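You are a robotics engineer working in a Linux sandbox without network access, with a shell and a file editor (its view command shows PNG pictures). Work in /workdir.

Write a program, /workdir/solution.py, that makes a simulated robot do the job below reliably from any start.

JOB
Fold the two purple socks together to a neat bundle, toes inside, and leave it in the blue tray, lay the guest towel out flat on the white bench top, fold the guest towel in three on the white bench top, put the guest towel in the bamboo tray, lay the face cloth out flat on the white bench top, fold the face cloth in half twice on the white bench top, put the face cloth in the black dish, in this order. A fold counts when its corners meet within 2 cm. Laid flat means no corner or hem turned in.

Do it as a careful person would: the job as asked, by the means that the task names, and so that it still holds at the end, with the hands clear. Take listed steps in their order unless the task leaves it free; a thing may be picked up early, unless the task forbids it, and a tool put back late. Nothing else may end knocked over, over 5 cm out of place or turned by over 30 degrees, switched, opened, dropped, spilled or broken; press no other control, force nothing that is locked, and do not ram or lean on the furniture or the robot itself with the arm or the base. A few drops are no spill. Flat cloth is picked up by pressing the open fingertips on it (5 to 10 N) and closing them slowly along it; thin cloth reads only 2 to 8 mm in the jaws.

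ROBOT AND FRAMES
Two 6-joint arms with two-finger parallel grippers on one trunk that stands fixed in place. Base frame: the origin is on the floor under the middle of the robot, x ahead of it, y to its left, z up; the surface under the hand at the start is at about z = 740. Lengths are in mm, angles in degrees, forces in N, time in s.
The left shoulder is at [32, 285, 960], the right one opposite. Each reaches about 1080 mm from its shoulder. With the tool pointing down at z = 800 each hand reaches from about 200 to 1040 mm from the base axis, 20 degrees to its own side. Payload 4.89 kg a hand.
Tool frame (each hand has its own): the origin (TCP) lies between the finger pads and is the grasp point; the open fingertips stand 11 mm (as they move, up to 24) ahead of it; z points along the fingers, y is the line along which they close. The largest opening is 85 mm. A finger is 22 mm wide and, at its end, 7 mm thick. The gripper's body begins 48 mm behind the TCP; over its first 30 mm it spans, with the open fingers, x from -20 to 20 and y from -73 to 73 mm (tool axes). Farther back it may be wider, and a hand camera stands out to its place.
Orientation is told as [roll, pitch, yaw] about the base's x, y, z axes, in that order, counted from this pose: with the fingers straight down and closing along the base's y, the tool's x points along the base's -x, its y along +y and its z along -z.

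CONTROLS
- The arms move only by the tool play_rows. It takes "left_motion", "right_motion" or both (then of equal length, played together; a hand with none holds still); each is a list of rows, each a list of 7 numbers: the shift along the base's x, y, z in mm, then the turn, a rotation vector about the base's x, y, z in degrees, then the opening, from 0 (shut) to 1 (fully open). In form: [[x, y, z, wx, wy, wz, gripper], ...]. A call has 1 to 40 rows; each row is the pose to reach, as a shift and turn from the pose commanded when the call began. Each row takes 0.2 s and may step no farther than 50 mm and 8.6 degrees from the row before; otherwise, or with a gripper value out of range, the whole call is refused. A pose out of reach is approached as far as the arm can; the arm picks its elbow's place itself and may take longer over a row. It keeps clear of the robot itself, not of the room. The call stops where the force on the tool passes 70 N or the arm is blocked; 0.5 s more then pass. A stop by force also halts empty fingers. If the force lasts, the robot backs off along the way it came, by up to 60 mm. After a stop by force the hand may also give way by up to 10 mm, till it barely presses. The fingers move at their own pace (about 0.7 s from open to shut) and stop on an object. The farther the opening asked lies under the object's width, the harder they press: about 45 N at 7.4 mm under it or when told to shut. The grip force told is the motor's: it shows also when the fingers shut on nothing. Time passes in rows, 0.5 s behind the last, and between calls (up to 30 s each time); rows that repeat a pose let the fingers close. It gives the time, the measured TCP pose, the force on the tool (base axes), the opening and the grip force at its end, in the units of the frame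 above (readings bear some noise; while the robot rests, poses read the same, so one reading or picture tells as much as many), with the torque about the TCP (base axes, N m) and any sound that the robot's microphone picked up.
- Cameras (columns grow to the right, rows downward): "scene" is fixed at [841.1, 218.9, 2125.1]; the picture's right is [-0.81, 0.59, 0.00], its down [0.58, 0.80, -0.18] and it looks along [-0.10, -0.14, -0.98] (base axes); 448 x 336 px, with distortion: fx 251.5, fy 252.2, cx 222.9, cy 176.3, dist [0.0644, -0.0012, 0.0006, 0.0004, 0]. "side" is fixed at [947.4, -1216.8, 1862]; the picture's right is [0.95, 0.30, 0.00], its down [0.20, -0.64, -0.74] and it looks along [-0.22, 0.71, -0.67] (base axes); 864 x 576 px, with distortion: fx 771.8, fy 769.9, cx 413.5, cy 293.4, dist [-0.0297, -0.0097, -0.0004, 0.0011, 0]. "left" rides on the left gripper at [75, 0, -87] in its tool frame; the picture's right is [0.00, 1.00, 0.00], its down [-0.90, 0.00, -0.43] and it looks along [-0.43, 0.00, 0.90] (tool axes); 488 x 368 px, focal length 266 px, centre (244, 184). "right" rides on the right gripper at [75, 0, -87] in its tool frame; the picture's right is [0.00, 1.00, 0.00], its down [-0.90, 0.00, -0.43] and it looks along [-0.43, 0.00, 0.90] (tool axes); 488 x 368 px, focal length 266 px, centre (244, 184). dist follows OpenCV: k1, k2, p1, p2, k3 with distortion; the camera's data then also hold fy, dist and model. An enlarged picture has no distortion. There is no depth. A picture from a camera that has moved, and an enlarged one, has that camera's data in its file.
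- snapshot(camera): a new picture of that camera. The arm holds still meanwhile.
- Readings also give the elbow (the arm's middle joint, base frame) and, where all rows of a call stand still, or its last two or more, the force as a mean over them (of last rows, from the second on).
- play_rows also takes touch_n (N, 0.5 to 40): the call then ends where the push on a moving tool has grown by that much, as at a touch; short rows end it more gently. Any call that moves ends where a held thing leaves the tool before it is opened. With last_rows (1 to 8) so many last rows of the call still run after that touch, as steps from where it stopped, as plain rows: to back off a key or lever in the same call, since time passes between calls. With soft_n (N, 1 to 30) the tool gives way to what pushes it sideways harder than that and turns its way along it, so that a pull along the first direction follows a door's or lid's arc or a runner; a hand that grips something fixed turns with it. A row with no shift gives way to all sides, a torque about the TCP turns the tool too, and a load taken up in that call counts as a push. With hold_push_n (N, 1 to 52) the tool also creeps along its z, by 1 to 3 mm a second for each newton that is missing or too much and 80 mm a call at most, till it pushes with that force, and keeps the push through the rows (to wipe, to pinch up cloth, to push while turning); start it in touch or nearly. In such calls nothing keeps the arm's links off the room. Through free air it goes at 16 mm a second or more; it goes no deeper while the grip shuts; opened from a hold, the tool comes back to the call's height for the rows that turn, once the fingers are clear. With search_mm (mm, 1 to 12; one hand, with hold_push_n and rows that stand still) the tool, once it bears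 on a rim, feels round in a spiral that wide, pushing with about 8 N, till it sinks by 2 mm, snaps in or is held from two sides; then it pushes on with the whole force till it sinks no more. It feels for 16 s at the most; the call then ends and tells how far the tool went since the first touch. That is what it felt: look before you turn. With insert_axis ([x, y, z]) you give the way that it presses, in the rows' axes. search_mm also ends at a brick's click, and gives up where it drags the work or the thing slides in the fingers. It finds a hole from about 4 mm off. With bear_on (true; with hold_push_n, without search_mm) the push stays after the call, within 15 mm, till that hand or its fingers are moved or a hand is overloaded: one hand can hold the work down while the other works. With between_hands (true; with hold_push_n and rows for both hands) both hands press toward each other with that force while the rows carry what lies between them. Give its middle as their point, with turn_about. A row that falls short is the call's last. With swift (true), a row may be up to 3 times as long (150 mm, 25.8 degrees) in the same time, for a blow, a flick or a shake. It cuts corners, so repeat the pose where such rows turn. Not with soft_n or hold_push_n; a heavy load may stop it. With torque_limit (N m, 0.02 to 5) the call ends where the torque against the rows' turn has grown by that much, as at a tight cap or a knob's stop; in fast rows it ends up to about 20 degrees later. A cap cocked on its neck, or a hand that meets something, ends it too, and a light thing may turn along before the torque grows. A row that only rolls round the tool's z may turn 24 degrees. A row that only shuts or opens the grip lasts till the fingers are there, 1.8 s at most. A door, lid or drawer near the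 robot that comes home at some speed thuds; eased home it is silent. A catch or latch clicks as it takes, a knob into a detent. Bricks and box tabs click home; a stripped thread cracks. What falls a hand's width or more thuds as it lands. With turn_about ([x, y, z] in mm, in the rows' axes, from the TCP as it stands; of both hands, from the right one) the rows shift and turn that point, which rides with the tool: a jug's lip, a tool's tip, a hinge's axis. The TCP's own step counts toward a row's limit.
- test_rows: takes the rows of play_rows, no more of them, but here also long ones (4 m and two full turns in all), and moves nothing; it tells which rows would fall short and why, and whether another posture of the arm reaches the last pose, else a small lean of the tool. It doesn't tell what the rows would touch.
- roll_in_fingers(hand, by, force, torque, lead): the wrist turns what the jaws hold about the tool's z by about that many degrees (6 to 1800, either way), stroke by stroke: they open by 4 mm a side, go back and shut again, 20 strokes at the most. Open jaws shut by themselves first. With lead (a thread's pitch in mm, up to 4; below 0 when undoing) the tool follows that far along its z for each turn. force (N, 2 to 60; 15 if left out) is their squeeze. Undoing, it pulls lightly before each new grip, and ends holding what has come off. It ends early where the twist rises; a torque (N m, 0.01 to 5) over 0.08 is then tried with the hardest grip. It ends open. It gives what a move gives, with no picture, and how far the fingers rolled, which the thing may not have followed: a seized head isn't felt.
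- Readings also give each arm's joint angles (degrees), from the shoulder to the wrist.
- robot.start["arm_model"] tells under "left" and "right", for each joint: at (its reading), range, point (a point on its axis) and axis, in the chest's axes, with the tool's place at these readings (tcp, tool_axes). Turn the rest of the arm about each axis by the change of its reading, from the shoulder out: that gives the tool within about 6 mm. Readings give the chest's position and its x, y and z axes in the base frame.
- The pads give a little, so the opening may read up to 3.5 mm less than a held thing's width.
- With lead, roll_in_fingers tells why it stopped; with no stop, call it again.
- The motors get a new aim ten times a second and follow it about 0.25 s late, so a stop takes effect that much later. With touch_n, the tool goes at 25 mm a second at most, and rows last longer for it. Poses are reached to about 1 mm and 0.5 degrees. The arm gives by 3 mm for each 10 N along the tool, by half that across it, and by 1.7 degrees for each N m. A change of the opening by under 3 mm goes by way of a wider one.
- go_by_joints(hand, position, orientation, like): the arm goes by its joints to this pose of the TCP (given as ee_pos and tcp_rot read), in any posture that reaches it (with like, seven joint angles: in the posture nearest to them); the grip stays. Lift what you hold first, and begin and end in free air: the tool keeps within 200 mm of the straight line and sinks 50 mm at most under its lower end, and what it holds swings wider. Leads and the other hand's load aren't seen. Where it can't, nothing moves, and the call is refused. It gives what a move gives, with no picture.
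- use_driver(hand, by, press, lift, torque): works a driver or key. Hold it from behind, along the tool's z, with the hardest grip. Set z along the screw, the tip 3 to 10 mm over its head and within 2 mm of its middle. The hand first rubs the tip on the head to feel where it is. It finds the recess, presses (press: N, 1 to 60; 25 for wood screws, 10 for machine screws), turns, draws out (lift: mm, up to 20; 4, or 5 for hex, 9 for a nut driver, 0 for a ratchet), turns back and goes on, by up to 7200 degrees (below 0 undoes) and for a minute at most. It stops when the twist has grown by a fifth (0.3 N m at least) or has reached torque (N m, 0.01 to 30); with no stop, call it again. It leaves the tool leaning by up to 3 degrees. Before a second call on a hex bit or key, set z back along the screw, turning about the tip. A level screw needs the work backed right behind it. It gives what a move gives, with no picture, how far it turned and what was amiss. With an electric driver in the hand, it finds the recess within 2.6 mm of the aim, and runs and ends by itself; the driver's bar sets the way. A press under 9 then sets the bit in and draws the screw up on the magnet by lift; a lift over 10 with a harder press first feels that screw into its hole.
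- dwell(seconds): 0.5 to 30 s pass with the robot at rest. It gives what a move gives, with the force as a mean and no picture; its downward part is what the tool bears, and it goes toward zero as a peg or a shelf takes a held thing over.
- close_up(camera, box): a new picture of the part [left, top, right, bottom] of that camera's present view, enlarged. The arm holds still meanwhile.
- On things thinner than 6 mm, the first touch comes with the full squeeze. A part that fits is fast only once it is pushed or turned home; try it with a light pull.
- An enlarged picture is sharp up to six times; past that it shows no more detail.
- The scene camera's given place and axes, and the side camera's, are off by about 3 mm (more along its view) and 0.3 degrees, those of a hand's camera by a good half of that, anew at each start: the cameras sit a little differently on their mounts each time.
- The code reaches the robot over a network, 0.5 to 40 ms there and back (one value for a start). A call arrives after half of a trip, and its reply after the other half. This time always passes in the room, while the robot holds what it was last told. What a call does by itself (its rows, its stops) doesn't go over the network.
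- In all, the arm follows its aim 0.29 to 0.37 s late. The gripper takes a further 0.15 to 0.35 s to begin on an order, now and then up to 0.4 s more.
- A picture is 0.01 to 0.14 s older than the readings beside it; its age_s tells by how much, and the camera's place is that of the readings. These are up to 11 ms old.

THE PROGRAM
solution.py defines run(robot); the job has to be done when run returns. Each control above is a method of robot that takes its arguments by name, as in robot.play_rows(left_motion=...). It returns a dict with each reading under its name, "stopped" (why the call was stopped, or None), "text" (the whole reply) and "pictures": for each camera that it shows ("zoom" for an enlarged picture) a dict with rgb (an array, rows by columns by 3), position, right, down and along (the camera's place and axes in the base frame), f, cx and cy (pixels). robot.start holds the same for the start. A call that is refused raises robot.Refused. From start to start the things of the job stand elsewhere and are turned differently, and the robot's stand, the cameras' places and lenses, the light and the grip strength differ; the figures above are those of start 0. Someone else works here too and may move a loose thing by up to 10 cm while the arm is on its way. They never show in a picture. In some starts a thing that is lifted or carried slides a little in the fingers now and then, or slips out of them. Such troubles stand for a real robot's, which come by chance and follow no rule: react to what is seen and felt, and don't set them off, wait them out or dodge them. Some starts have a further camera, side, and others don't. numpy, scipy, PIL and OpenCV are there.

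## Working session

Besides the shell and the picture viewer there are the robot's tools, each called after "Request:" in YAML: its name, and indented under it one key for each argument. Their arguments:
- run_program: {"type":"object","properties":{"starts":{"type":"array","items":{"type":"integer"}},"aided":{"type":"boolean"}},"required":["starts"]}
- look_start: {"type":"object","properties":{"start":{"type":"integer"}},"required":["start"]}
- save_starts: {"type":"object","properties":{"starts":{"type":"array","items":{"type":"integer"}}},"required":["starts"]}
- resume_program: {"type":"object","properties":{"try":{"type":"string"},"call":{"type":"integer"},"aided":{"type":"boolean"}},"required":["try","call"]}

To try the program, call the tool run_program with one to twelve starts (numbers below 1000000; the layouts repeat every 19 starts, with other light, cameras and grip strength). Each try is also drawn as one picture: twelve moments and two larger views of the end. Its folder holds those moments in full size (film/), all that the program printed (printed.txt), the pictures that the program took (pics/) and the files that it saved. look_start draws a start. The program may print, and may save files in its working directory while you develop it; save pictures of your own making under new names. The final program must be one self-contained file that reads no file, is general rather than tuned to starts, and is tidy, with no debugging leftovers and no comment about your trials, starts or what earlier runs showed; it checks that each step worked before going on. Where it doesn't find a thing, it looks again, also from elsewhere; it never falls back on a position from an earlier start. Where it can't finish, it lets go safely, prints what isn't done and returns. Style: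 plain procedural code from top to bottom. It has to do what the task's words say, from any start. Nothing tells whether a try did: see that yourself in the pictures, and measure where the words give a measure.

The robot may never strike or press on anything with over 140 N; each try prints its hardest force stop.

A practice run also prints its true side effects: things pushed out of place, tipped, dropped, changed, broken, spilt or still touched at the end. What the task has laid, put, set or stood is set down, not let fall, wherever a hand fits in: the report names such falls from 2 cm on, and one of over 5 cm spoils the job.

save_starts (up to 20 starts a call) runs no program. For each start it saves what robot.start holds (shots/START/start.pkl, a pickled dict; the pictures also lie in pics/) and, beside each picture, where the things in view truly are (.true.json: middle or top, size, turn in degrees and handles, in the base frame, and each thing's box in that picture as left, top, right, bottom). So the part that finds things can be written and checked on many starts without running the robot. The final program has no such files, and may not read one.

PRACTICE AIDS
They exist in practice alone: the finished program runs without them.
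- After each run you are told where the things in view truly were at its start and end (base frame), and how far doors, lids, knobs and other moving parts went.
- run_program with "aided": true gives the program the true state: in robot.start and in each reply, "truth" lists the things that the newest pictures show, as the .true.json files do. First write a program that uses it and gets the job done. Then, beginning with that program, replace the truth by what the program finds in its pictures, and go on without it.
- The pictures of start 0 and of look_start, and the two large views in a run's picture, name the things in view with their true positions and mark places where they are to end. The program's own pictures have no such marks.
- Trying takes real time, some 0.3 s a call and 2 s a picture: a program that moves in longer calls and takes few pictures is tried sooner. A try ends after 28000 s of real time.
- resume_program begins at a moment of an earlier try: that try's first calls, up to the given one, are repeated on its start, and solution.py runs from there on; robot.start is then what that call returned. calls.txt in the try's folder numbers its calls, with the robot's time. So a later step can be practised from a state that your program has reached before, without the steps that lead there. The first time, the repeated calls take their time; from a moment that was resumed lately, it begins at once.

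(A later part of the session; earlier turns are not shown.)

```bash
cd /workdir; python3 -c "
import json,glob,pickle
for s in range(19):
    seen={}
    for f in sorted(glob.glob(f'shots/{s}/pics/*.true.json')):
        j=json.load(open(f))
        items=j if isinstance(j,list) else j.get('things',j)
        for it in items:
            seen[(it.get('name'),str(it.get('middle',it.get('top'))))]=it
    d=pickle.load(open(f'shots/{s}/start.pkl','rb'))
    print('==',s,d['left_ee_pos'],d['right_ee_pos'],d['chest position'],list(d['pictures']))
    for k,it in sorted(seen.items()): print('   ',{a:b for a,b in it.items() if a!='box'})
"
```

```text
== 0 [528.9, 186.1, 1093.4] [609.1, -424.6, 1060.2] [-0.0, 0.1, 960.0] ['scene', 'right', 'left', 'side']
    {'name': 'bath tray', 'top': [941.0, 442.0, 745.0], 'size': [330.0, 200.0], 'yaw': -89.0}
    {'name': 'black dish', 'centre': [708.0, 313.0, 751.0], 'size': [180.0, 180.0, 22.0], 'yaw': -90.0, 'tilt': 0, 'foot_top_z': [740.0, 762.0]}
    {'name': 'brown laundry basket', 'centre': [771.0, -367.0, 772.0], 'size': [300.0, 335.0, 65.0], 'yaw': -90.0, 'tilt': 0, 'foot_top_z': [740.0, 805.0]}
    {'name': 'cloth dish', 'top': [708.0, 313.0, 745.0], 'size': [170.0, 170.0], 'yaw': -90.0}
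    {'name': 'face cloth', 'centre': [854.0, -410.0, 767.0], 'corners': [[857.0, -510.0, 769.0], [899.0, -505.0, 756.0], [806.0, -272.0, 751.0], [785.0, -286.0, 747.0]], 'top_z': 807.0}
    {'name': 'guest towel', 'centre': [737.0, -423.0, 777.0], 'corners': [[727.0, -502.0, 784.0], [824.0, -490.0, 747.0], [761.0, -343.0, 751.0], [649.0, -359.0, 748.0]], 'top_z': 826.0}
    {'name': 'purple sock', 'centre': [927.0, -29.0, 742.0], 'corners': [[883.0, -197.0, 745.0], [977.0, 167.0, 742.0], [898.0, 150.0, 745.0], [822.0, -187.0, 743.0]], 'top_z': 749.0}
    {'name': 'sock tray', 'top': [716.0, 524.0, 745.0], 'size': [160.0, 160.0], 'yaw': -87.0}
    {'name': 'white bench top', 'top': [938.0, 33.0, 740.0], 'size': [1190.0, 710.0], 'yaw': -90.0}
== 1 [604.4, 160.1, 1070.2] [640.5, -307.9, 1076.7] [-0.1, -0.0, 960.0] ['scene', 'right', 'left', 'side']
    {'name': 'bath tray', 'top': [949.0, 406.0, 745.0], 'size': [330.0, 200.0], 'yaw': -86.0}
    {'name': 'black dish', 'centre': [708.0, 313.0, 751.0], 'size': [180.0, 180.0, 22.0], 'yaw': -90.0, 'tilt': 0, 'foot_top_z': [740.0, 762.0]}
    {'name': 'brown laundry basket', 'centre': [773.0, -385.0, 772.0], 'size': [300.0, 335.0, 65.0], 'yaw': -93.0, 'tilt': 0, 'foot_top_z': [740.0, 805.0]}
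    {'name': 'cloth dish', 'top': [708.0, 313.0, 745.0], 'size': [170.0, 170.0], 'yaw': -90.0}
    {'name': 'face cloth', 'centre': [854.0, -432.0, 767.0], 'corners': [[853.0, -532.0, 769.0], [895.0, -529.0, 756.0], [812.0, -292.0, 751.0], [791.0, -306.0, 747.0]], 'top_z': 807.0}
    {'name': 'guest towel', 'centre': [737.0, -440.0, 777.0], 'corners': [[724.0, -519.0, 784.0], [821.0, -511.0, 747.0], [764.0, -361.0, 751.0], [651.0, -372.0, 748.0]], 'top_z': 826.0}
    {'name': 'purple sock', 'centre': [927.0, -12.0, 742.0], 'corners': [[869.0, -176.0, 745.0], [992.0, 179.0, 742.0], [912.0, 169.0, 745.0], [809.0, -162.0, 743.0]], 'top_z': 749.0}
    {'name': 'sock tray', 'top': [703.0, 524.0, 745.0], 'size': [160.0, 160.0], 'yaw': -86.0}
    {'name': 'white bench top', 'top': [938.0, 33.0, 740.0], 'size': [1190.0, 710.0], 'yaw': -90.0}
== 2 [551.5, 98.7, 1011.3] [639.6, -426.3, 1044.2] [0.1, 0.1, 960.0] ['scene', 'right', 'left', 'side']
    {'name': 'bath tray', 'top': [935.0, 418.0, 745.0], 'size': [330.0, 200.0], 'yaw': -87.0}
    {'name': 'black dish', 'centre': [708.0, 313.0, 751.0], 'size': [180.0, 180.0, 22.0], 'yaw': -90.0, 'tilt': 0, 'foot_top_z': [740.0, 762.0]}
    {'name': 'brown laundry basket', 'centre': [790.0, -389.0, 772.0], 'size': [300.0, 335.0, 65.0], 'yaw': -89.0, 'tilt': 0, 'foot_top_z': [740.0, 805.0]}
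    {'name': 'cloth dish', 'top': [708.0, 313.0, 745.0], 'size': [170.0, 170.0], 'yaw': -90.0}
    {'name': 'face cloth', 'centre': [873.0, -430.0, 767.0], 'corners': [[878.0, -531.0, 769.0], [920.0, -525.0, 756.0], [824.0, -293.0, 751.0], [803.0, -308.0, 747.0]], 'top_z': 807.0}
    {'name': 'guest towel', 'centre': [757.0, -446.0, 777.0], 'corners': [[748.0, -525.0, 784.0], [845.0, -511.0, 747.0], [780.0, -365.0, 751.0], [667.0, -383.0, 748.0]], 'top_z': 826.0}
    {'name': 'purple sock', 'centre': [718.0, 14.0, 742.0], 'corners': [[670.0, -161.0, 745.0], [747.0, -186.0, 742.0], [692.0, 186.0, 745.0], [630.0, 183.0, 743.0]], 'top_z': 749.0}
    {'name': 'sock tray', 'top': [708.0, 523.0, 745.0], 'size': [160.0, 160.0], 'yaw': -92.0}
    {'name': 'white bench top', 'top': [938.0, 33.0, 740.0], 'size': [1190.0, 710.0], 'yaw': -90.0}
== 3 [575.3, 169.5, 1062.0] [524.3, -326.2, 1036.7] [0.1, 0.1, 960.0] ['scene', 'right', 'left', 'side']
    {'name': 'bath tray', 'top': [937.0, 427.0, 745.0], 'size': [330.0, 200.0], 'yaw': -87.0}
    {'name': 'black dish', 'centre': [708.0, 313.0, 751.0], 'size': [180.0, 180.0, 22.0], 'yaw': -90.0, 'tilt': 0, 'foot_top_z': [740.0, 762.0]}
    {'name': 'brown laundry basket', 'centre': [842.0, -391.0, 772.0], 'size': [300.0, 335.0, 65.0], 'yaw': -90.0, 'tilt': 0, 'foot_top_z': [740.0, 805.0]}
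    {'name': 'cloth dish', 'top': [708.0, 313.0, 745.0], 'size': [170.0, 170.0], 'yaw': -90.0}
    {'name': 'face cloth', 'centre': [925.0, -433.0, 767.0], 'corners': [[929.0, -534.0, 769.0], [971.0, -528.0, 756.0], [877.0, -296.0, 751.0], [856.0, -310.0, 747.0]], 'top_z': 807.0}
    {'name': 'guest towel', 'centre': [808.0, -447.0, 777.0], 'corners': [[799.0, -526.0, 784.0], [897.0, -513.0, 747.0], [832.0, -367.0, 751.0], [720.0, -384.0, 748.0]], 'top_z': 826.0}
    {'name': 'purple sock', 'centre': [878.0, -21.0, 743.0], 'corners': [[928.0, -195.0, 745.0], [964.0, 149.0, 743.0], [903.0, 151.0, 745.0], [851.0, -221.0, 742.0]], 'top_z': 749.0}
    {'name': 'sock tray', 'top': [698.0, 516.0, 745.0], 'size': [160.0, 160.0], 'yaw': -89.0}
    {'name': 'white bench top', 'top': [938.0, 33.0, 740.0], 'size': [1190.0, 710.0], 'yaw': -90.0}
== 4 [609.9, 216.2, 1081.0] [532.3, -338.5, 1077.4] [-0.1, -0.0, 960.1] ['scene', 'right', 'left', 'side']
    {'name': 'bath tray', 'top': [940.0, 401.0, 745.0], 'size': [330.0, 200.0], 'yaw': -88.0}
    {'name': 'black dish', 'centre': [708.0, 313.0, 751.0], 'size': [180.0, 180.0, 22.0], 'yaw': -90.0, 'tilt': 0, 'foot_top_z': [740.0, 762.0]}
    {'name': 'brown laundry basket', 'centre': [782.0, -386.0, 772.0], 'size': [300.0, 335.0, 65.0], 'yaw': -87.0, 'tilt': 0, 'foot_top_z': [740.0, 805.0]}
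    {'name': 'cloth dish', 'top': [708.0, 313.0, 745.0], 'size': [170.0, 170.0], 'yaw': -90.0}
    {'name': 'face cloth', 'centre': [867.0, -424.0, 767.0], 'corners': [[876.0, -524.0, 769.0], [917.0, -516.0, 756.0], [811.0, -289.0, 751.0], [791.0, -305.0, 747.0]], 'top_z': 807.0}
    {'name': 'guest towel', 'centre': [751.0, -444.0, 777.0], 'corners': [[746.0, -523.0, 784.0], [842.0, -505.0, 747.0], [770.0, -363.0, 751.0], [659.0, -385.0, 748.0]], 'top_z': 826.0}
    {'name': 'purple sock', 'centre': [669.0, 11.0, 742.0], 'corners': [[692.0, -169.0, 745.0], [780.0, 165.0, 743.0], [719.0, 177.0, 745.0], [612.0, -183.0, 742.0]], 'top_z': 749.0}
    {'name': 'sock tray', 'top': [698.0, 517.0, 745.0], 'size': [160.0, 160.0], 'yaw': -84.0}
    {'name': 'white bench top', 'top': [938.0, 33.0, 740.0], 'size': [1190.0, 710.0], 'yaw': -90.0}
== 5 [542.9, 139.2, 1080.4] [517.6, -334.4, 1044.1] [-0.1, -0.0, 960.0] ['scene', 'right', 'left', 'side']
    {'name': 'bath tray', 'top': [933.0, 410.0, 745.0], 'size': [330.0, 200.0], 'yaw': -93.0}
    {'name': 'black dish', 'centre': [708.0, 313.0, 751.0], 'size': [180.0, 180.0, 22.0], 'yaw': -90.0, 'tilt': 0, 'foot_top_z': [740.0, 762.0]}
    {'name': 'brown laundry basket', 'centre': [772.0, -388.0, 772.0], 'size': [300.0, 335.0, 65.0], 'yaw': -90.0, 'tilt': 0, 'foot_top_z': [740.0, 805.0]}
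    {'name': 'cloth dish', 'top': [708.0, 313.0, 745.0], 'size': [170.0, 170.0], 'yaw': -90.0}
    {'name': 'face cloth', 'centre': [855.0, -431.0, 767.0], 'corners': [[858.0, -531.0, 769.0], [900.0, -526.0, 756.0], [807.0, -293.0, 751.0], [787.0, -307.0, 747.0]], 'top_z': 807.0}
    {'name': 'guest towel', 'centre': [738.0, -444.0, 777.0], 'corners': [[728.0, -523.0, 784.0], [826.0, -511.0, 747.0], [762.0, -364.0, 751.0], [650.0, -380.0, 748.0]], 'top_z': 826.0}
    {'name': 'purple sock', 'centre': [717.0, -5.0, 742.0], 'corners': [[691.0, -185.0, 745.0], [771.0, -200.0, 742.0], [670.0, 161.0, 745.0], [609.0, 151.0, 743.0]], 'top_z': 749.0}
    {'name': 'sock tray', 'top': [718.0, 524.0, 745.0], 'size': [160.0, 160.0], 'yaw': -89.0}
    {'name': 'white bench top', 'top': [938.0, 33.0, 740.0], 'size': [1190.0, 710.0], 'yaw': -90.0}
== 6 [528.9, 185.4, 1023.7] [662.8, -322.2, 1079.2] [0.0, 0.2, 960.0] ['scene', 'right', 'left', 'side']
    {'name': 'bath tray', 'top': [932.0, 420.0, 745.0], 'size': [330.0, 200.0], 'yaw': -86.0}
    {'name': 'black dish', 'centre': [708.0, 313.0, 751.0], 'size': [180.0, 180.0, 22.0], 'yaw': -90.0, 'tilt': 0, 'foot_top_z': [740.0, 762.0]}
    {'name': 'brown laundry basket', 'centre': [803.0, -387.0, 772.0], 'size': [300.0, 335.0, 65.0], 'yaw': -90.0, 'tilt': 0, 'foot_top_z': [740.0, 805.0]}
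    {'name': 'cloth dish', 'top': [708.0, 313.0, 745.0], 'size': [170.0, 170.0], 'yaw': -90.0}
    {'name': 'face cloth', 'centre': [885.0, -430.0, 767.0], 'corners': [[889.0, -530.0, 769.0], [931.0, -525.0, 756.0], [838.0, -292.0, 751.0], [817.0, -307.0, 747.0]], 'top_z': 807.0}
    {'name': 'guest towel', 'centre': [769.0, -444.0, 777.0], 'corners': [[759.0, -523.0, 784.0], [856.0, -510.0, 747.0], [793.0, -363.0, 751.0], [680.0, -380.0, 748.0]], 'top_z': 826.0}
    {'name': 'purple sock', 'centre': [668.0, 25.0, 742.0], 'corners': [[725.0, -147.0, 745.0], [746.0, 198.0, 743.0], [685.0, 198.0, 745.0], [649.0, -176.0, 742.0]], 'top_z': 749.0}
    {'name': 'sock tray', 'top': [705.0, 520.0, 745.0], 'size': [160.0, 160.0], 'yaw': -89.0}
    {'name': 'white bench top', 'top': [938.0, 33.0, 740.0], 'size': [1190.0, 710.0], 'yaw': -90.0}
== 7 [527.0, 191.1, 1049.2] [551.8, -294.6, 1091.6] [-0.0, -0.1, 960.0] ['scene', 'right', 'left', 'side']
    {'name': 'bath tray', 'top': [950.0, 431.0, 745.0], 'size': [330.0, 200.0], 'yaw': -97.0}
    {'name': 'black dish', 'centre': [708.0, 313.0, 751.0], 'size': [180.0, 180.0, 22.0], 'yaw': -90.0, 'tilt': 0, 'foot_top_z': [740.0, 762.0]}
    {'name': 'cloth dish', 'top': [708.0, 313.0, 745.0], 'size': [170.0, 170.0], 'yaw': -90.0}
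    {'name': 'face cloth', 'centre': [972.0, -418.0, 767.0], 'corners': [[964.0, -519.0, 769.0], [1006.0, -518.0, 756.0], [941.0, -276.0, 751.0], [919.0, -288.0, 747.0]], 'top_z': 807.0}
    {'name': 'guest towel', 'centre': [854.0, -418.0, 777.0], 'corners': [[835.0, -495.0, 784.0], [933.0, -494.0, 747.0], [888.0, -341.0, 751.0], [774.0, -344.0, 748.0]], 'top_z': 826.0}
    {'name': 'purple sock', 'centre': [717.0, 1.0, 743.0], 'corners': [[677.0, -167.0, 745.0], [764.0, 198.0, 742.0], [685.0, 180.0, 745.0], [616.0, -159.0, 743.0]], 'top_z': 749.0}
    {'name': 'sock tray', 'top': [694.0, 521.0, 745.0], 'size': [160.0, 160.0], 'yaw': -85.0}
    {'name': 'white bench top', 'top': [938.0, 33.0, 740.0], 'size': [1190.0, 710.0], 'yaw': -90.0}
== 8 [552.0, 96.6, 1037.7] [556.6, -406.7, 1009.2] [-0.0, -0.0, 960.1] ['scene', 'right', 'left', 'side']
    {'name': 'bath tray', 'top': [951.0, 413.0, 745.0], 'size': [330.0, 200.0], 'yaw': -91.0}
    {'name': 'black dish', 'centre': [708.0, 313.0, 751.0], 'size': [180.0, 180.0, 22.0], 'yaw': -90.0, 'tilt': 0, 'foot_top_z': [740.0, 762.0]}
    {'name': 'brown laundry basket', 'centre': [865.0, -385.0, 772.0], 'size': [300.0, 335.0, 65.0], 'yaw': -95.0, 'tilt': 0, 'foot_top_z': [740.0, 805.0]}
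    {'name': 'cloth dish', 'top': [708.0, 313.0, 745.0], 'size': [170.0, 170.0], 'yaw': -90.0}
    {'name': 'face cloth', 'centre': [944.0, -435.0, 767.0], 'corners': [[939.0, -535.0, 769.0], [981.0, -534.0, 756.0], [908.0, -294.0, 751.0], [886.0, -306.0, 747.0]], 'top_z': 807.0}
    {'name': 'guest towel', 'centre': [826.0, -438.0, 777.0], 'corners': [[810.0, -516.0, 784.0], [908.0, -512.0, 747.0], [857.0, -360.0, 751.0], [744.0, -367.0, 748.0]], 'top_z': 826.0}
    {'name': 'purple sock', 'centre': [717.0, 12.0, 742.0], 'corners': [[660.0, -152.0, 745.0], [781.0, 204.0, 742.0], [701.0, 193.0, 745.0], [600.0, -138.0, 743.0]], 'top_z': 749.0}
    {'name': 'sock tray', 'top': [738.0, 518.0, 745.0], 'size': [160.0, 160.0], 'yaw': -91.0}
    {'name': 'white bench top', 'top': [938.0, 33.0, 740.0], 'size': [1190.0, 710.0], 'yaw': -90.0}
== 9 [620.4, 203.5, 1059.8] [599.4, -404.2, 1078.1] [-0.1, -0.0, 960.1] ['scene', 'right', 'left', 'side']
    {'name': 'bath tray', 'top': [945.0, 428.0, 745.0], 'size': [330.0, 200.0], 'yaw': -86.0}
    {'name': 'black dish', 'centre': [708.0, 313.0, 751.0], 'size': [180.0, 180.0, 22.0], 'yaw': -90.0, 'tilt': 0, 'foot_top_z': [740.0, 762.0]}
    {'name': 'brown laundry basket', 'centre': [821.0, -382.0, 772.0], 'size': [300.0, 335.0, 65.0], 'yaw': -90.0, 'tilt': 0, 'foot_top_z': [740.0, 805.0]}
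    {'name': 'cloth dish', 'top': [708.0, 313.0, 745.0], 'size': [170.0, 170.0], 'yaw': -90.0}
    {'name': 'face cloth', 'centre': [903.0, -425.0, 767.0], 'corners': [[906.0, -525.0, 769.0], [948.0, -520.0, 756.0], [856.0, -287.0, 751.0], [835.0, -301.0, 747.0]], 'top_z': 807.0}
    {'name': 'guest towel', 'centre': [786.0, -438.0, 777.0], 'corners': [[776.0, -517.0, 784.0], [874.0, -505.0, 747.0], [811.0, -358.0, 751.0], [698.0, -374.0, 748.0]], 'top_z': 826.0}
    {'name': 'purple sock', 'centre': [927.0, -12.0, 742.0], 'corners': [[886.0, -180.0, 745.0], [974.0, 185.0, 742.0], [895.0, 167.0, 745.0], [825.0, -172.0, 743.0]], 'top_z': 749.0}
    {'name': 'sock tray', 'top': [712.0, 520.0, 745.0], 'size': [160.0, 160.0], 'yaw': -84.0}
    {'name': 'white bench top', 'top': [938.0, 33.0, 740.0], 'size': [1190.0, 710.0], 'yaw': -90.0}
== 10 [617.0, 185.4, 1070.2] [551.8, -294.7, 1063.4] [0.1, 0.1, 960.1] ['scene', 'right', 'left', 'side']
    {'name': 'bath tray', 'top': [932.0, 426.0, 745.0], 'size': [330.0, 200.0], 'yaw': -94.0}
    {'name': 'black dish', 'centre': [708.0, 313.0, 751.0], 'size': [180.0, 180.0, 22.0], 'yaw': -90.0, 'tilt': 0, 'foot_top_z': [740.0, 762.0]}
    {'name': 'brown laundry basket', 'centre': [764.0, -381.0, 772.0], 'size': [300.0, 335.0, 65.0], 'yaw': -90.0, 'tilt': 0, 'foot_top_z': [740.0, 805.0]}
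    {'name': 'cloth dish', 'top': [708.0, 313.0, 745.0], 'size': [170.0, 170.0], 'yaw': -90.0}
    {'name': 'face cloth', 'centre': [846.0, -424.0, 767.0], 'corners': [[851.0, -524.0, 769.0], [892.0, -519.0, 756.0], [798.0, -286.0, 751.0], [777.0, -301.0, 747.0]], 'top_z': 807.0}
    {'name': 'guest towel', 'centre': [730.0, -438.0, 777.0], 'corners': [[721.0, -517.0, 784.0], [818.0, -504.0, 747.0], [753.0, -357.0, 751.0], [641.0, -374.0, 748.0]], 'top_z': 826.0}
    {'name': 'purple sock', 'centre': [879.0, -26.0, 743.0], 'corners': [[897.0, -207.0, 745.0], [994.0, 125.0, 743.0], [933.0, 138.0, 745.0], [817.0, -218.0, 742.0]], 'top_z': 749.0}
    {'name': 'sock tray', 'top': [696.0, 509.0, 745.0], 'size': [160.0, 160.0], 'yaw': -89.0}
    {'name': 'white bench top', 'top': [938.0, 33.0, 740.0], 'size': [1190.0, 710.0], 'yaw': -90.0}
== 11 [544.0, 134.8, 1043.2] [512.9, -306.6, 1035.6] [0.1, 0.0, 959.8] ['scene', 'right', 'left', 'side']
    {'name': 'bath tray', 'top': [937.0, 405.0, 745.0], 'size': [330.0, 200.0], 'yaw': -86.0}
    {'name': 'black dish', 'centre': [708.0, 313.0, 751.0], 'size': [180.0, 180.0, 22.0], 'yaw': -90.0, 'tilt': 0, 'foot_top_z': [740.0, 762.0]}
    {'name': 'brown laundry basket', 'centre': [809.0, -382.0, 772.0], 'size': [300.0, 335.0, 65.0], 'yaw': -93.0, 'tilt': 0, 'foot_top_z': [740.0, 805.0]}
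    {'name': 'cloth dish', 'top': [708.0, 313.0, 745.0], 'size': [170.0, 170.0], 'yaw': -90.0}
    {'name': 'face cloth', 'centre': [889.0, -429.0, 767.0], 'corners': [[888.0, -529.0, 769.0], [930.0, -526.0, 756.0], [849.0, -289.0, 751.0], [828.0, -302.0, 747.0]], 'top_z': 807.0}
    {'name': 'guest towel', 'centre': [772.0, -436.0, 777.0], 'corners': [[758.0, -514.0, 784.0], [856.0, -507.0, 747.0], [800.0, -357.0, 751.0], [687.0, -368.0, 748.0]], 'top_z': 826.0}
    {'name': 'purple sock', 'centre': [669.0, -10.0, 742.0], 'corners': [[724.0, -174.0, 745.0], [784.0, -161.0, 743.0], [687.0, 171.0, 745.0], [607.0, 182.0, 742.0]], 'top_z': 749.0}
    {'name': 'sock tray', 'top': [717.0, 513.0, 745.0], 'size': [160.0, 160.0], 'yaw': -91.0}
    {'name': 'white bench top', 'top': [938.0, 33.0, 740.0], 'size': [1190.0, 710.0], 'yaw': -90.0}
== 12 [545.2, 129.2, 1026.8] [540.4, -388.7, 1059.6] [-0.1, 0.0, 960.0] ['scene', 'right', 'left', 'side']
    {'name': 'bath tray', 'top': [939.0, 398.0, 745.0], 'size': [330.0, 200.0], 'yaw': -87.0}
    {'name': 'black dish', 'centre': [708.0, 313.0, 751.0], 'size': [180.0, 180.0, 22.0], 'yaw': -90.0, 'tilt': 0, 'foot_top_z': [740.0, 762.0]}
    {'name': 'brown laundry basket', 'centre': [803.0, -378.0, 772.0], 'size': [300.0, 335.0, 65.0], 'yaw': -87.0, 'tilt': 0, 'foot_top_z': [740.0, 805.0]}
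    {'name': 'cloth dish', 'top': [708.0, 313.0, 745.0], 'size': [170.0, 170.0], 'yaw': -90.0}
    {'name': 'face cloth', 'centre': [888.0, -416.0, 767.0], 'corners': [[896.0, -516.0, 769.0], [938.0, -509.0, 756.0], [833.0, -281.0, 751.0], [813.0, -296.0, 747.0]], 'top_z': 807.0}
    {'name': 'guest towel', 'centre': [772.0, -436.0, 777.0], 'corners': [[766.0, -515.0, 784.0], [862.0, -498.0, 747.0], [792.0, -354.0, 751.0], [680.0, -376.0, 748.0]], 'top_z': 826.0}
    {'name': 'purple sock', 'centre': [878.0, -24.0, 743.0], 'corners': [[907.0, -195.0, 745.0], [969.0, -191.0, 743.0], [923.0, 152.0, 745.0], [845.0, 175.0, 742.0]], 'top_z': 749.0}
    {'name': 'sock tray', 'top': [709.0, 521.0, 745.0], 'size': [160.0, 160.0], 'yaw': -88.0}
    {'name': 'white bench top', 'top': [938.0, 33.0, 740.0], 'size': [1190.0, 710.0], 'yaw': -90.0}
== 13 [613.3, 216.9, 1034.1] [638.9, -402.0, 1007.2] [0.1, -0.2, 960.1] ['scene', 'right', 'left', 'side']
    {'name': 'bath tray', 'top': [931.0, 439.0, 745.0], 'size': [330.0, 200.0], 'yaw': -93.0}
    {'name': 'black dish', 'centre': [708.0, 313.0, 751.0], 'size': [180.0, 180.0, 22.0], 'yaw': -90.0, 'tilt': 0, 'foot_top_z': [740.0, 762.0]}
    {'name': 'blue tray', 'centre': [689.0, 521.0, 756.0], 'size': [170.0, 170.0, 32.0], 'yaw': -87.0, 'tilt': 0, 'foot_top_z': [740.0, 772.0]}
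    {'name': 'brown laundry basket', 'centre': [818.0, -371.0, 772.0], 'size': [300.0, 335.0, 65.0], 'yaw': -92.0, 'tilt': 0, 'foot_top_z': [740.0, 805.0]}
    {'name': 'cloth dish', 'top': [708.0, 313.0, 745.0], 'size': [170.0, 170.0], 'yaw': -90.0}
    {'name': 'face cloth', 'centre': [899.0, -416.0, 767.0], 'corners': [[900.0, -517.0, 769.0], [942.0, -512.0, 756.0], [855.0, -277.0, 751.0], [834.0, -291.0, 747.0]], 'top_z': 807.0}
    {'name': 'guest towel', 'centre': [782.0, -427.0, 777.0], 'corners': [[771.0, -505.0, 784.0], [868.0, -496.0, 747.0], [808.0, -347.0, 751.0], [696.0, -360.0, 748.0]], 'top_z': 826.0}
    {'name': 'purple sock', 'centre': [928.0, 8.0, 742.0], 'corners': [[904.0, -164.0, 745.0], [955.0, 208.0, 742.0], [878.0, 182.0, 745.0], [842.0, -162.0, 743.0]], 'top_z': 749.0}
    {'name': 'sock tray', 'top': [689.0, 521.0, 745.0], 'size': [160.0, 160.0], 'yaw': -87.0}
    {'name': 'white bench top', 'top': [938.0, 33.0, 740.0], 'size': [1190.0, 710.0], 'yaw': -90.0}
== 14 [686.0, 230.5, 1033.2] [586.6, -261.8, 992.4] [0.2, 0.1, 960.1] ['scene', 'right', 'left', 'side']
    {'name': 'bamboo tray', 'centre': [943.0, 436.0, 753.0], 'size': [340.0, 210.0, 26.0], 'yaw': -92.0, 'tilt': 0, 'foot_top_z': [740.0, 766.0]}
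    {'name': 'bath tray', 'top': [943.0, 436.0, 745.0], 'size': [330.0, 200.0], 'yaw': -92.0}
    {'name': 'black dish', 'centre': [708.0, 313.0, 751.0], 'size': [180.0, 180.0, 22.0], 'yaw': -90.0, 'tilt': 0, 'foot_top_z': [740.0, 762.0]}
    {'name': 'blue tray', 'centre': [698.0, 507.0, 756.0], 'size': [170.0, 170.0, 32.0], 'yaw': -87.0, 'tilt': 0, 'foot_top_z': [740.0, 772.0]}
    {'name': 'brown laundry basket', 'centre': [787.0, -377.0, 772.0], 'size': [300.0, 335.0, 65.0], 'yaw': -94.0, 'tilt': 0, 'foot_top_z': [740.0, 805.0]}
    {'name': 'cloth dish', 'top': [708.0, 313.0, 745.0], 'size': [170.0, 170.0], 'yaw': -90.0}
    {'name': 'face cloth', 'centre': [867.0, -425.0, 767.0], 'corners': [[864.0, -525.0, 769.0], [906.0, -523.0, 756.0], [827.0, -285.0, 751.0], [806.0, -298.0, 747.0]], 'top_z': 807.0}
    {'name': 'guest towel', 'centre': [749.0, -432.0, 777.0], 'corners': [[735.0, -510.0, 784.0], [833.0, -503.0, 747.0], [778.0, -353.0, 751.0], [665.0, -362.0, 748.0]], 'top_z': 826.0}
    {'name': 'purple sock', 'centre': [718.0, -3.0, 743.0], 'corners': [[699.0, -176.0, 745.0], [739.0, 197.0, 742.0], [663.0, 170.0, 745.0], [638.0, -175.0, 743.0]], 'top_z': 749.0}
    {'name': 'sock tray', 'top': [698.0, 507.0, 745.0], 'size': [160.0, 160.0], 'yaw': -87.0}
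    {'name': 'white bench top', 'top': [938.0, 33.0, 740.0], 'size': [1190.0, 710.0], 'yaw': -90.0}
== 15 [601.2, 171.8, 1005.6] [652.7, -312.3, 1065.9] [0.1, 0.1, 959.8] ['scene', 'right', 'left', 'side']
    {'name': 'bath tray', 'top': [938.0, 401.0, 745.0], 'size': [330.0, 200.0], 'yaw': -94.0}
    {'name': 'black dish', 'centre': [708.0, 313.0, 751.0], 'size': [180.0, 180.0, 22.0], 'yaw': -90.0, 'tilt': 0, 'foot_top_z': [740.0, 762.0]}
    {'name': 'brown laundry basket', 'centre': [784.0, -378.0, 772.0], 'size': [300.0, 335.0, 65.0], 'yaw': -86.0, 'tilt': 0, 'foot_top_z': [740.0, 805.0]}
    {'name': 'cloth dish', 'top': [708.0, 313.0, 745.0], 'size': [170.0, 170.0], 'yaw': -90.0}
    {'name': 'face cloth', 'centre': [869.0, -415.0, 767.0], 'corners': [[879.0, -515.0, 769.0], [920.0, -507.0, 756.0], [812.0, -281.0, 751.0], [792.0, -297.0, 747.0]], 'top_z': 807.0}
    {'name': 'guest towel', 'centre': [753.0, -437.0, 777.0], 'corners': [[749.0, -516.0, 784.0], [845.0, -497.0, 747.0], [772.0, -355.0, 751.0], [661.0, -379.0, 748.0]], 'top_z': 826.0}
    {'name': 'purple sock', 'centre': [928.0, -7.0, 742.0], 'corners': [[889.0, -184.0, 745.0], [967.0, -205.0, 742.0], [893.0, 163.0, 745.0], [831.0, 157.0, 743.0]], 'top_z': 749.0}
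    {'name': 'sock tray', 'top': [716.0, 532.0, 745.0], 'size': [160.0, 160.0], 'yaw': -90.0}
    {'name': 'white bench top', 'top': [938.0, 33.0, 740.0], 'size': [1190.0, 710.0], 'yaw': -90.0}
== 16 [541.1, 145.6, 1070.6] [571.0, -327.7, 1021.8] [-0.0, 0.1, 960.2] ['scene', 'right', 'left', 'side']
    {'name': 'bath tray', 'top': [947.0, 400.0, 745.0], 'size': [330.0, 200.0], 'yaw': -88.0}
    {'name': 'black dish', 'centre': [708.0, 313.0, 751.0], 'size': [180.0, 180.0, 22.0], 'yaw': -90.0, 'tilt': 0, 'foot_top_z': [740.0, 762.0]}
    {'name': 'brown laundry basket', 'centre': [881.0, -392.0, 772.0], 'size': [300.0, 335.0, 65.0], 'yaw': -91.0, 'tilt': 0, 'foot_top_z': [740.0, 805.0]}
    {'name': 'cloth dish', 'top': [708.0, 313.0, 745.0], 'size': [170.0, 170.0], 'yaw': -90.0}
    {'name': 'face cloth', 'centre': [963.0, -436.0, 767.0], 'corners': [[965.0, -537.0, 769.0], [1007.0, -532.0, 756.0], [917.0, -298.0, 751.0], [896.0, -312.0, 747.0]], 'top_z': 807.0}
    {'name': 'guest towel', 'centre': [846.0, -448.0, 777.0], 'corners': [[835.0, -527.0, 784.0], [933.0, -516.0, 747.0], [871.0, -368.0, 751.0], [758.0, -383.0, 748.0]], 'top_z': 826.0}
    {'name': 'purple sock', 'centre': [718.0, -11.0, 742.0], 'corners': [[699.0, -183.0, 745.0], [739.0, 190.0, 742.0], [663.0, 162.0, 745.0], [637.0, -182.0, 743.0]], 'top_z': 749.0}
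    {'name': 'sock tray', 'top': [722.0, 517.0, 745.0], 'size': [160.0, 160.0], 'yaw': -86.0}
    {'name': 'white bench top', 'top': [938.0, 33.0, 740.0], 'size': [1190.0, 710.0], 'yaw': -90.0}
== 17 [590.4, 152.9, 1083.6] [516.3, -300.4, 1042.2] [0.0, 0.0, 960.2] ['scene', 'right', 'left', 'side']
    {'name': 'bath tray', 'top': [945.0, 425.0, 745.0], 'size': [330.0, 200.0], 'yaw': -88.0}
    {'name': 'black dish', 'centre': [710.0, 314.0, 751.0], 'size': [180.0, 180.0, 22.0], 'yaw': -90.0, 'tilt': 0, 'foot_top_z': [740.0, 762.0]}
    {'name': 'brown laundry basket', 'centre': [805.0, -372.0, 772.0], 'size': [300.0, 335.0, 65.0], 'yaw': -88.0, 'tilt': 0, 'foot_top_z': [740.0, 805.0]}
    {'name': 'cloth dish', 'top': [710.0, 314.0, 745.0], 'size': [170.0, 170.0], 'yaw': -90.0}
    {'name': 'face cloth', 'centre': [889.0, -412.0, 767.0], 'corners': [[897.0, -512.0, 769.0], [938.0, -505.0, 756.0], [836.0, -276.0, 751.0], [816.0, -291.0, 747.0]], 'top_z': 807.0}
    {'name': 'guest towel', 'centre': [773.0, -430.0, 777.0], 'corners': [[767.0, -509.0, 784.0], [863.0, -493.0, 747.0], [794.0, -349.0, 751.0], [682.0, -369.0, 748.0]], 'top_z': 826.0}
    {'name': 'purple sock', 'centre': [717.0, 21.0, 743.0], 'corners': [[687.0, -158.0, 745.0], [766.0, -175.0, 742.0], [675.0, 189.0, 745.0], [614.0, 180.0, 743.0]], 'top_z': 749.0}
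    {'name': 'sock tray', 'top': [708.0, 508.0, 745.0], 'size': [160.0, 160.0], 'yaw': -90.0}
    {'name': 'white bench top', 'top': [938.0, 33.0, 740.0], 'size': [1190.0, 710.0], 'yaw': -90.0}
== 18 [549.3, 112.3, 1064.3] [652.5, -357.3, 1087.2] [0.1, 0.3, 960.2] ['scene', 'right', 'left', 'side']
    {'name': 'bath tray', 'top': [936.0, 402.0, 745.0], 'size': [330.0, 200.0], 'yaw': -92.0}
    {'name': 'black dish', 'centre': [708.0, 313.0, 751.0], 'size': [180.0, 180.0, 22.0], 'yaw': -90.0, 'tilt': 0, 'foot_top_z': [740.0, 762.0]}
    {'name': 'brown laundry basket', 'centre': [775.0, -384.0, 772.0], 'size': [300.0, 335.0, 65.0], 'yaw': -87.0, 'tilt': 0, 'foot_top_z': [740.0, 805.0]}
    {'name': 'cloth dish', 'top': [708.0, 313.0, 745.0], 'size': [170.0, 170.0], 'yaw': -90.0}
    {'name': 'face cloth', 'centre': [860.0, -422.0, 767.0], 'corners': [[868.0, -523.0, 769.0], [910.0, -515.0, 756.0], [805.0, -287.0, 751.0], [785.0, -303.0, 747.0]], 'top_z': 807.0}
    {'name': 'guest towel', 'centre': [744.0, -442.0, 777.0], 'corners': [[738.0, -521.0, 784.0], [835.0, -504.0, 747.0], [764.0, -361.0, 751.0], [652.0, -382.0, 748.0]], 'top_z': 826.0}
    {'name': 'purple sock', 'centre': [928.0, 5.0, 742.0], 'corners': [[884.0, -172.0, 745.0], [961.0, -195.0, 742.0], [898.0, 175.0, 745.0], [836.0, 171.0, 743.0]], 'top_z': 749.0}
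    {'name': 'sock tray', 'top': [709.0, 518.0, 745.0], 'size': [160.0, 160.0], 'yaw': -99.0}
    {'name': 'white bench top', 'top': [938.0, 33.0, 740.0], 'size': [1190.0, 710.0], 'yaw': -90.0}
```

```bash
cd /workdir; mkdir -p v; cat > mont.py <<'E'
import sys,cv2,numpy as np
def mont(files,out,cols=4,w=None,labels=None):
    ims=[cv2.imread(f) if isinstance(f,str) else f for f in files]
    if w is None: w=ims[0].shape[1]
    h=int(ims[0].shape[0]*w/ims[0].shape[1])
    o=[]
    for i,m in enumerate(ims):
        m=cv2.resize(m,(w,h),interpolation=cv2.INTER_AREA if m.shape[1]>w else cv2.INTER_CUBIC)
        t=labels[i] if labels else (files[i].split('/')[-1][:-4] if isinstance(files[i],str) else str(i))
        cv2.putText(m,t,(3,14),0,0.45,(0,0,0),3);cv2.putText(m,t,(3,14),0,0.45,(255,255,255),1)
        o.append(m)
    while len(o)%cols:o.append(np.zeros_like(o[0]))
    cv2.imwrite(out,np.vstack([np.hstack(o[i:i+cols]) for i in range(0,len(o),cols)]))
if __name__=='__main__':
    mont(sys.argv[4:],sys.argv[1],int(sys.argv[2]),int(sys.argv[3]))
E
python3 -c "
from mont import *
mont([f'shots/{s}/pics/000_scene.png' for s in range(19)],'v/scene.png',5,400,[str(s) for s in range(19)])
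mont([f'shots/{s}/pics/000_side.png' for s in range(19)],'v/side.png',5,400,[str(s) for s in range(19)])
mont([f'shots/{s}/pics/000_left.png' for s in range(19)],'v/left.png',5,400,[str(s) for s in range(19)])
"
```

```text
(no output)
```

View /workdir/v/scene.png

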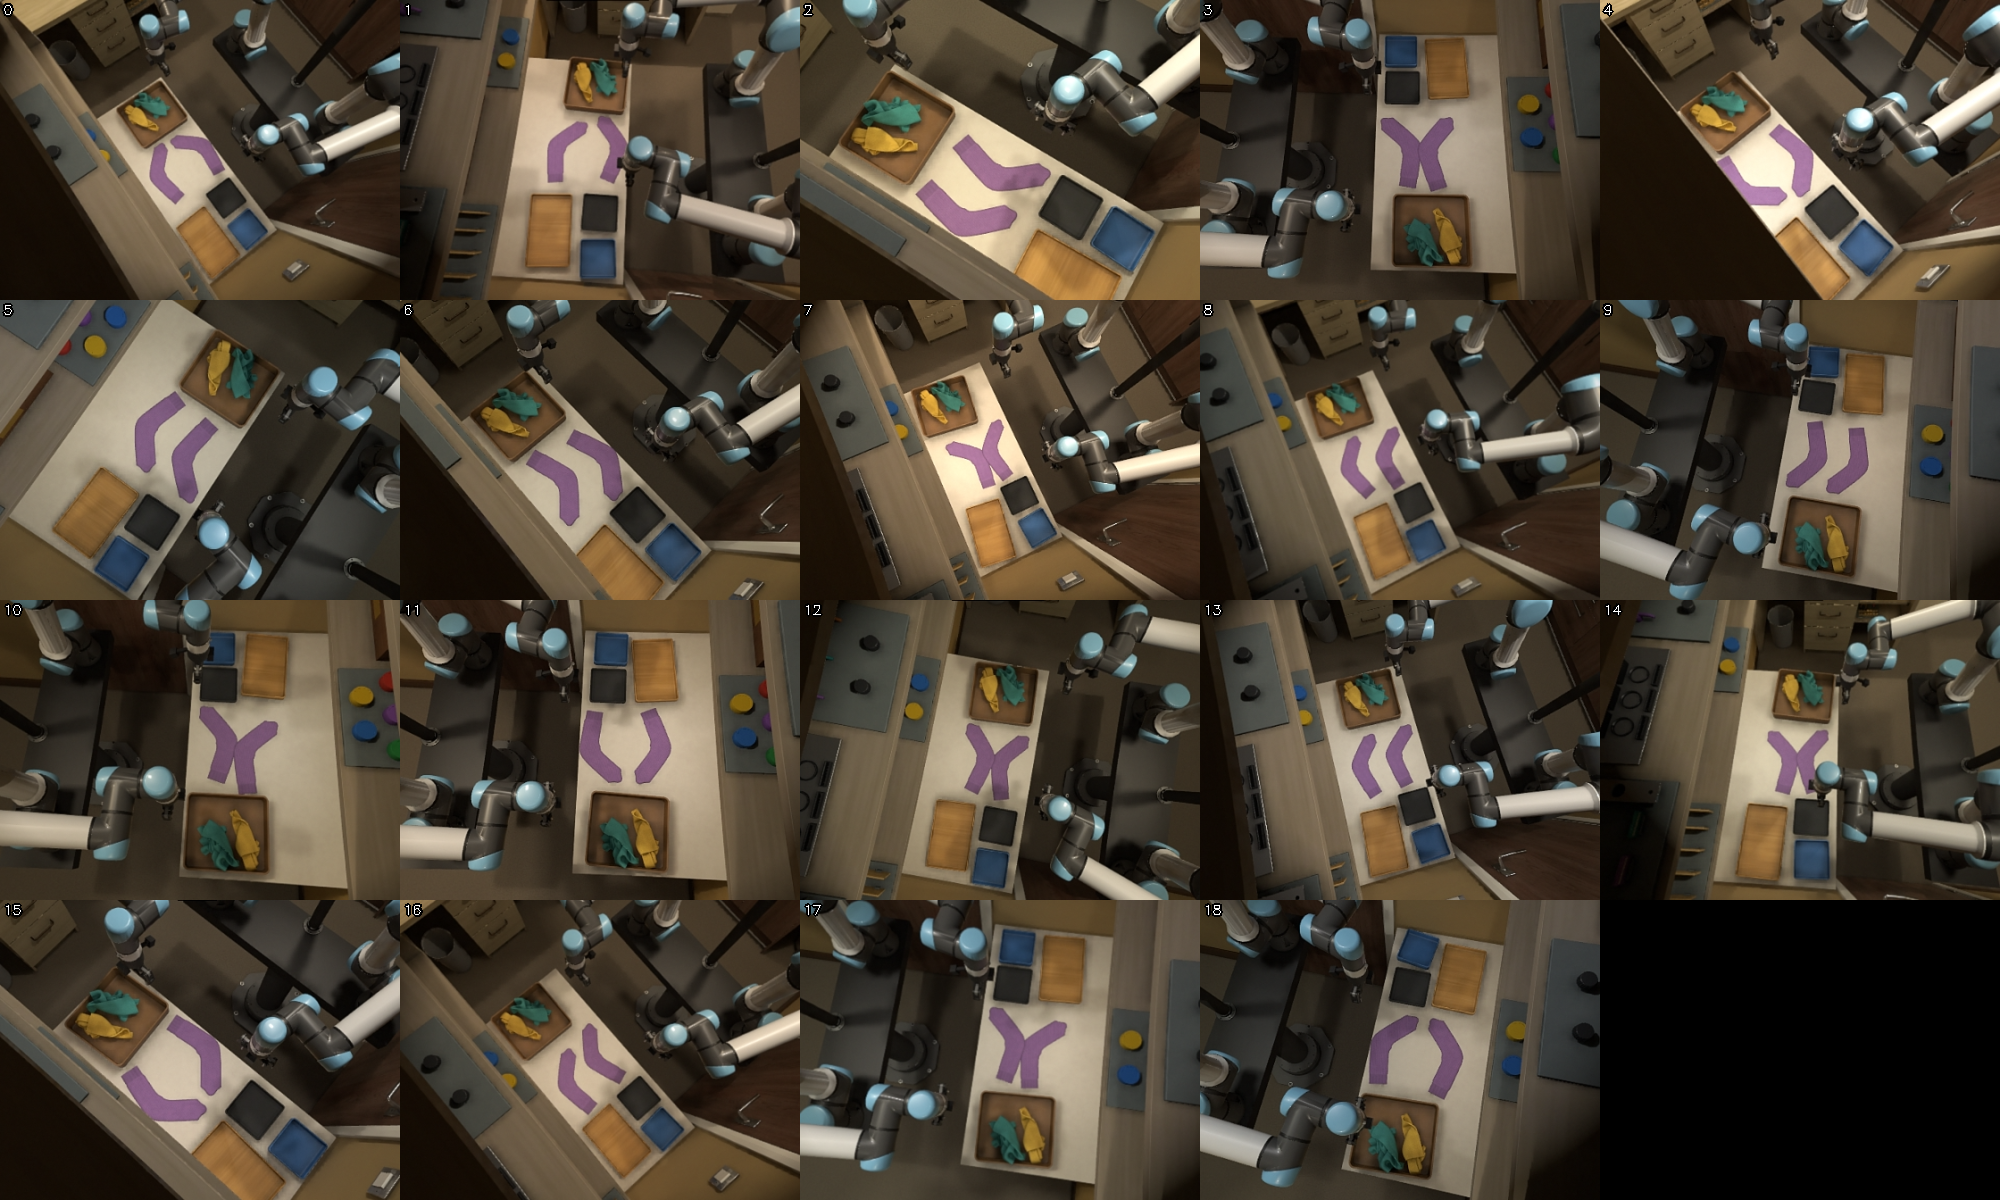

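View /workdir/v/side.png

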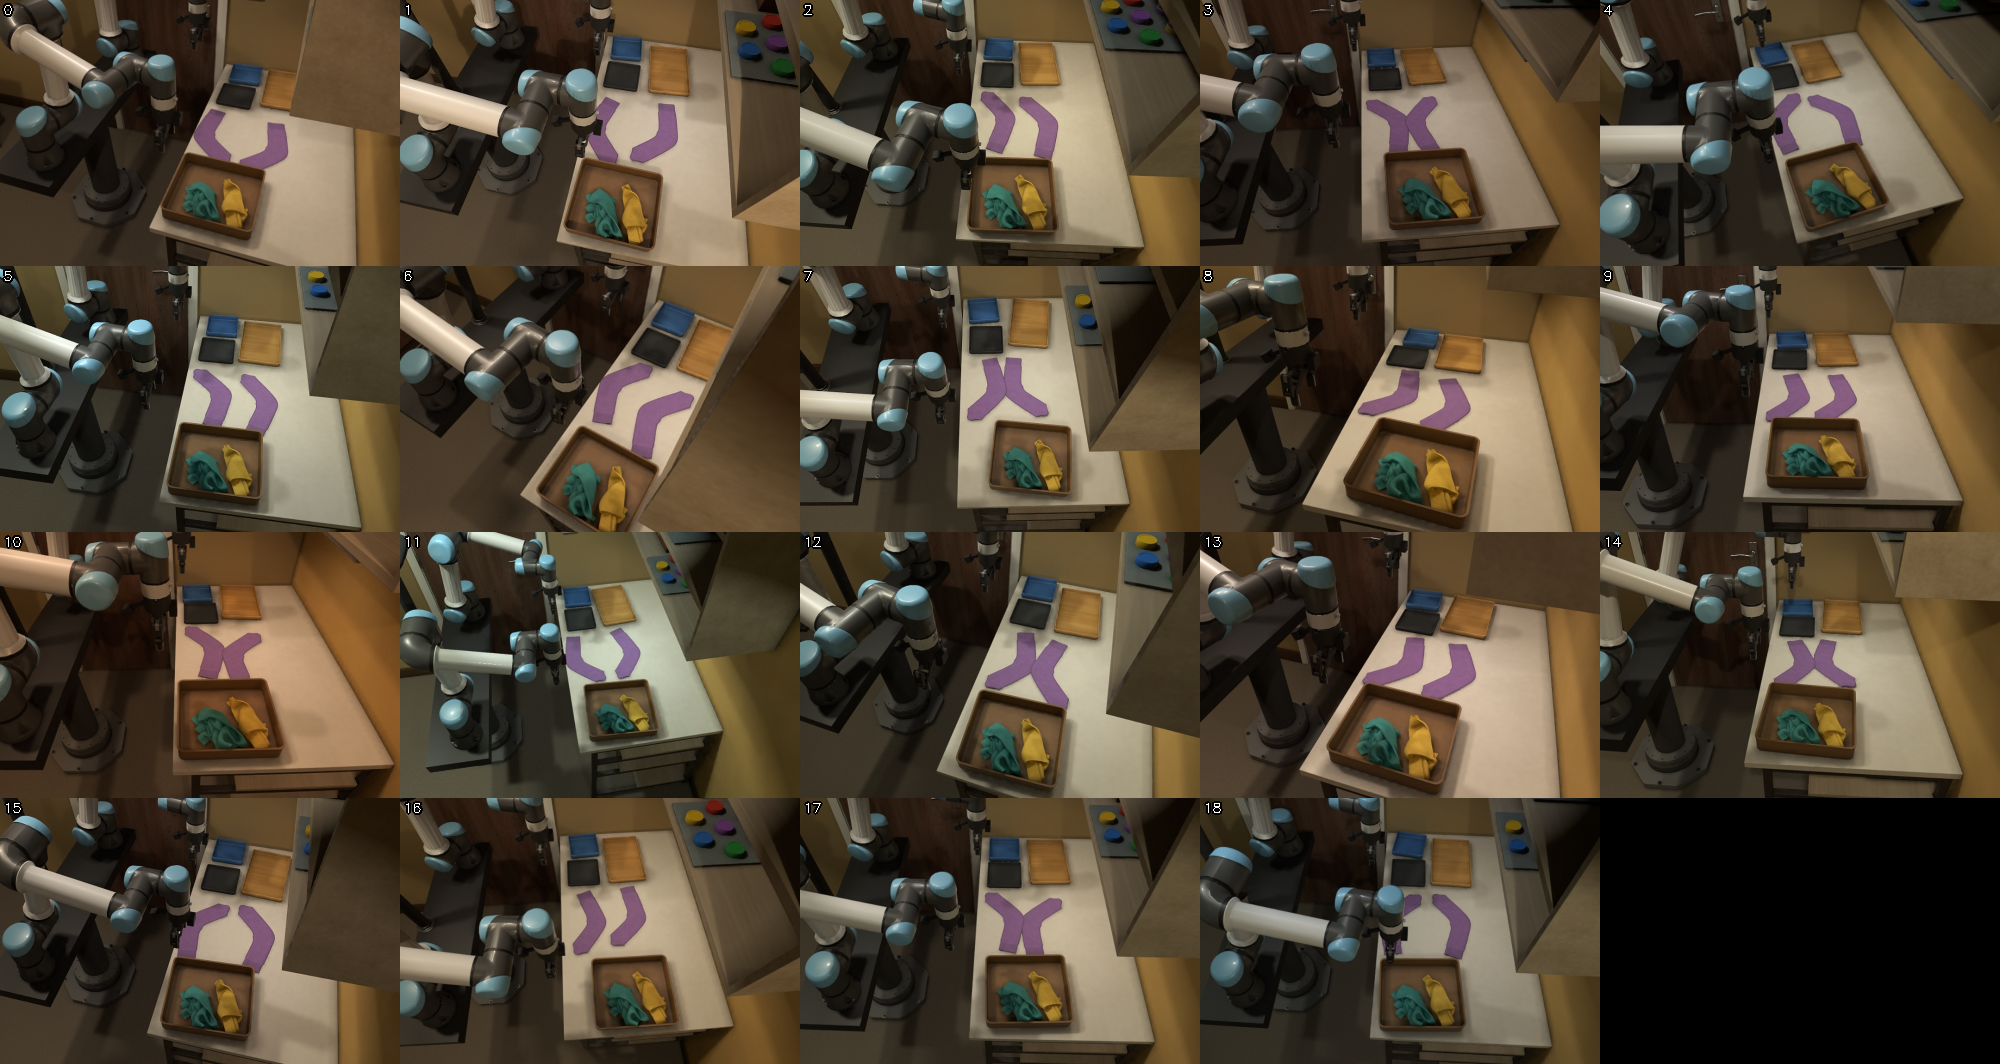

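```bash
cd /workdir; mkdir -p src; cat > src/core0.py <<'E'
import time
import numpy as np
import cv2
from scipy.spatial.transform import Rotation as Rot

R0 = np.diag([-1.0, 1.0, -1.0])
S = {}

def orient(roll=0, pitch=0, yaw=0):
    return Rot.from_euler('xyz', [roll, pitch, yaw], degrees=True).as_matrix() @ R0

def note(r):
    S['r'] = r
    return r

def pos(h):
    return np.array(S['r'][h + '_ee_pos'], float)

def rot(h):
    return orient(*S['r'][h + '_tcp_rot'])

def begin(robot):
    S['robot'] = robot
    S['r'] = robot.start
    S['g'] = {h: (1.0 if robot.start[h + '_width'] > 80 else 0.0) for h in ('left', 'right')}

def move(left=None, right=None, step=45, turn=8, **kw):
    """each: (pos, R, grip), None entries keep"""
    goals = {h: g for h, g in (('left', left), ('right', right)) if g is not None}
    n = 1
    D = {}
    for h, (p, R, g) in goals.items():
        d = np.zeros(3) if p is None else np.array(p, float) - pos(h)
        w = np.zeros(3) if R is None else Rot.from_matrix(R @ rot(h).T).as_rotvec(degrees=True)
        D[h] = d, w, S['g'][h] if g is None else g
        S['g'][h] = D[h][2]
        n = max(n, int(np.ceil(np.linalg.norm(d) / step)), int(np.ceil(np.linalg.norm(w) / turn)))
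    k = 0
    while k < n:
        m = min(40, n - k)
        a = {h + '_motion': [[*map(float, d * (i + 1) / n), *map(float, w * (i + 1) / n), float(g)] for i in range(m)] for h, (d, w, g) in D.items()}
        r = note(S['robot'].play_rows(**a, **kw))
        k += m
        if r['stopped']:
            print('stopped', r['stopped'])
            break
    return r

def show(tag=''):
    r = S['r']
    print(tag, 't', r['time_s'], *[(h, r[h + '_ee_pos'], r[h + '_tcp_rot'], 'F', r[h + '_wrist_force'], 'w', r[h + '_width'], r[h + '_grasp_force']) for h in ('left', 'right')], 'real', round(time.time() % 10000, 1))
E
cat src/core0.py > solution.py; cat >> solution.py <<'E'
def run(robot):
    begin(robot)
    show('start')
    move(left=([700,250,1100],orient(0,15,0),1), right=([760,-400,980],orient(0,20,0),1))
    show('a'); print(S['r']['text']); print(list(S['r'].keys()), list(S['r']['pictures']))
    r=robot.snapshot(camera='right'); print(r['text'], list(r['pictures'])); show()
    r=robot.close_up(camera='right',box=[122,40,366,224]); print(r['text'], {k:(v.shape if k=='rgb' else v) for k,v in r['pictures']['zoom'].items()}); show()
    r=robot.close_up(camera='right',box=[0,0,488,368]); print(r['text'], {k:(v.shape if k=='rgb' else v) for k,v in r['pictures']['zoom'].items()}); show()
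    r=robot.close_up(camera='scene',box=[100,80,310,310]); print(r['text'], {k:(v.shape if k=='rgb' else v) for k,v in r['pictures']['zoom'].items()}); show()
    move(left=([750,0,1050],orient(0,20,0),1))
    r=robot.close_up(camera='left',box=[0,0,488,368]); show()
    move(left=([655,120,790],orient(0,0,0),0.6)); show('above')
    move(left=([655,120,740],None,0.6),touch_n=4,step=10); show('touch'); print(S['r']['text'])
    rows=[[0,0,0,0,0,0,g] for g in [0.6,0.6,0.5,0.4,0.3,0.2,0.1,0,0,0]]
    note(robot.play_rows(left_motion=rows,hold_push_n=7)); S['g']['left']=0; show('pinch'); print(S['r']['text'])
    robot.snapshot(camera='left')
    move(left=(pos('left')+[0,0,100],None,0)); show('lift')
    robot.snapshot(camera='left')
    robot.close_up(camera='side',box=[400,150,700,400])
    move(left=(pos('left')+[0,0,300],None,0)); show('lift')
    robot.snapshot(camera='side')
    print(robot.start.get('truth'))
E
```

```text
(no output)
```

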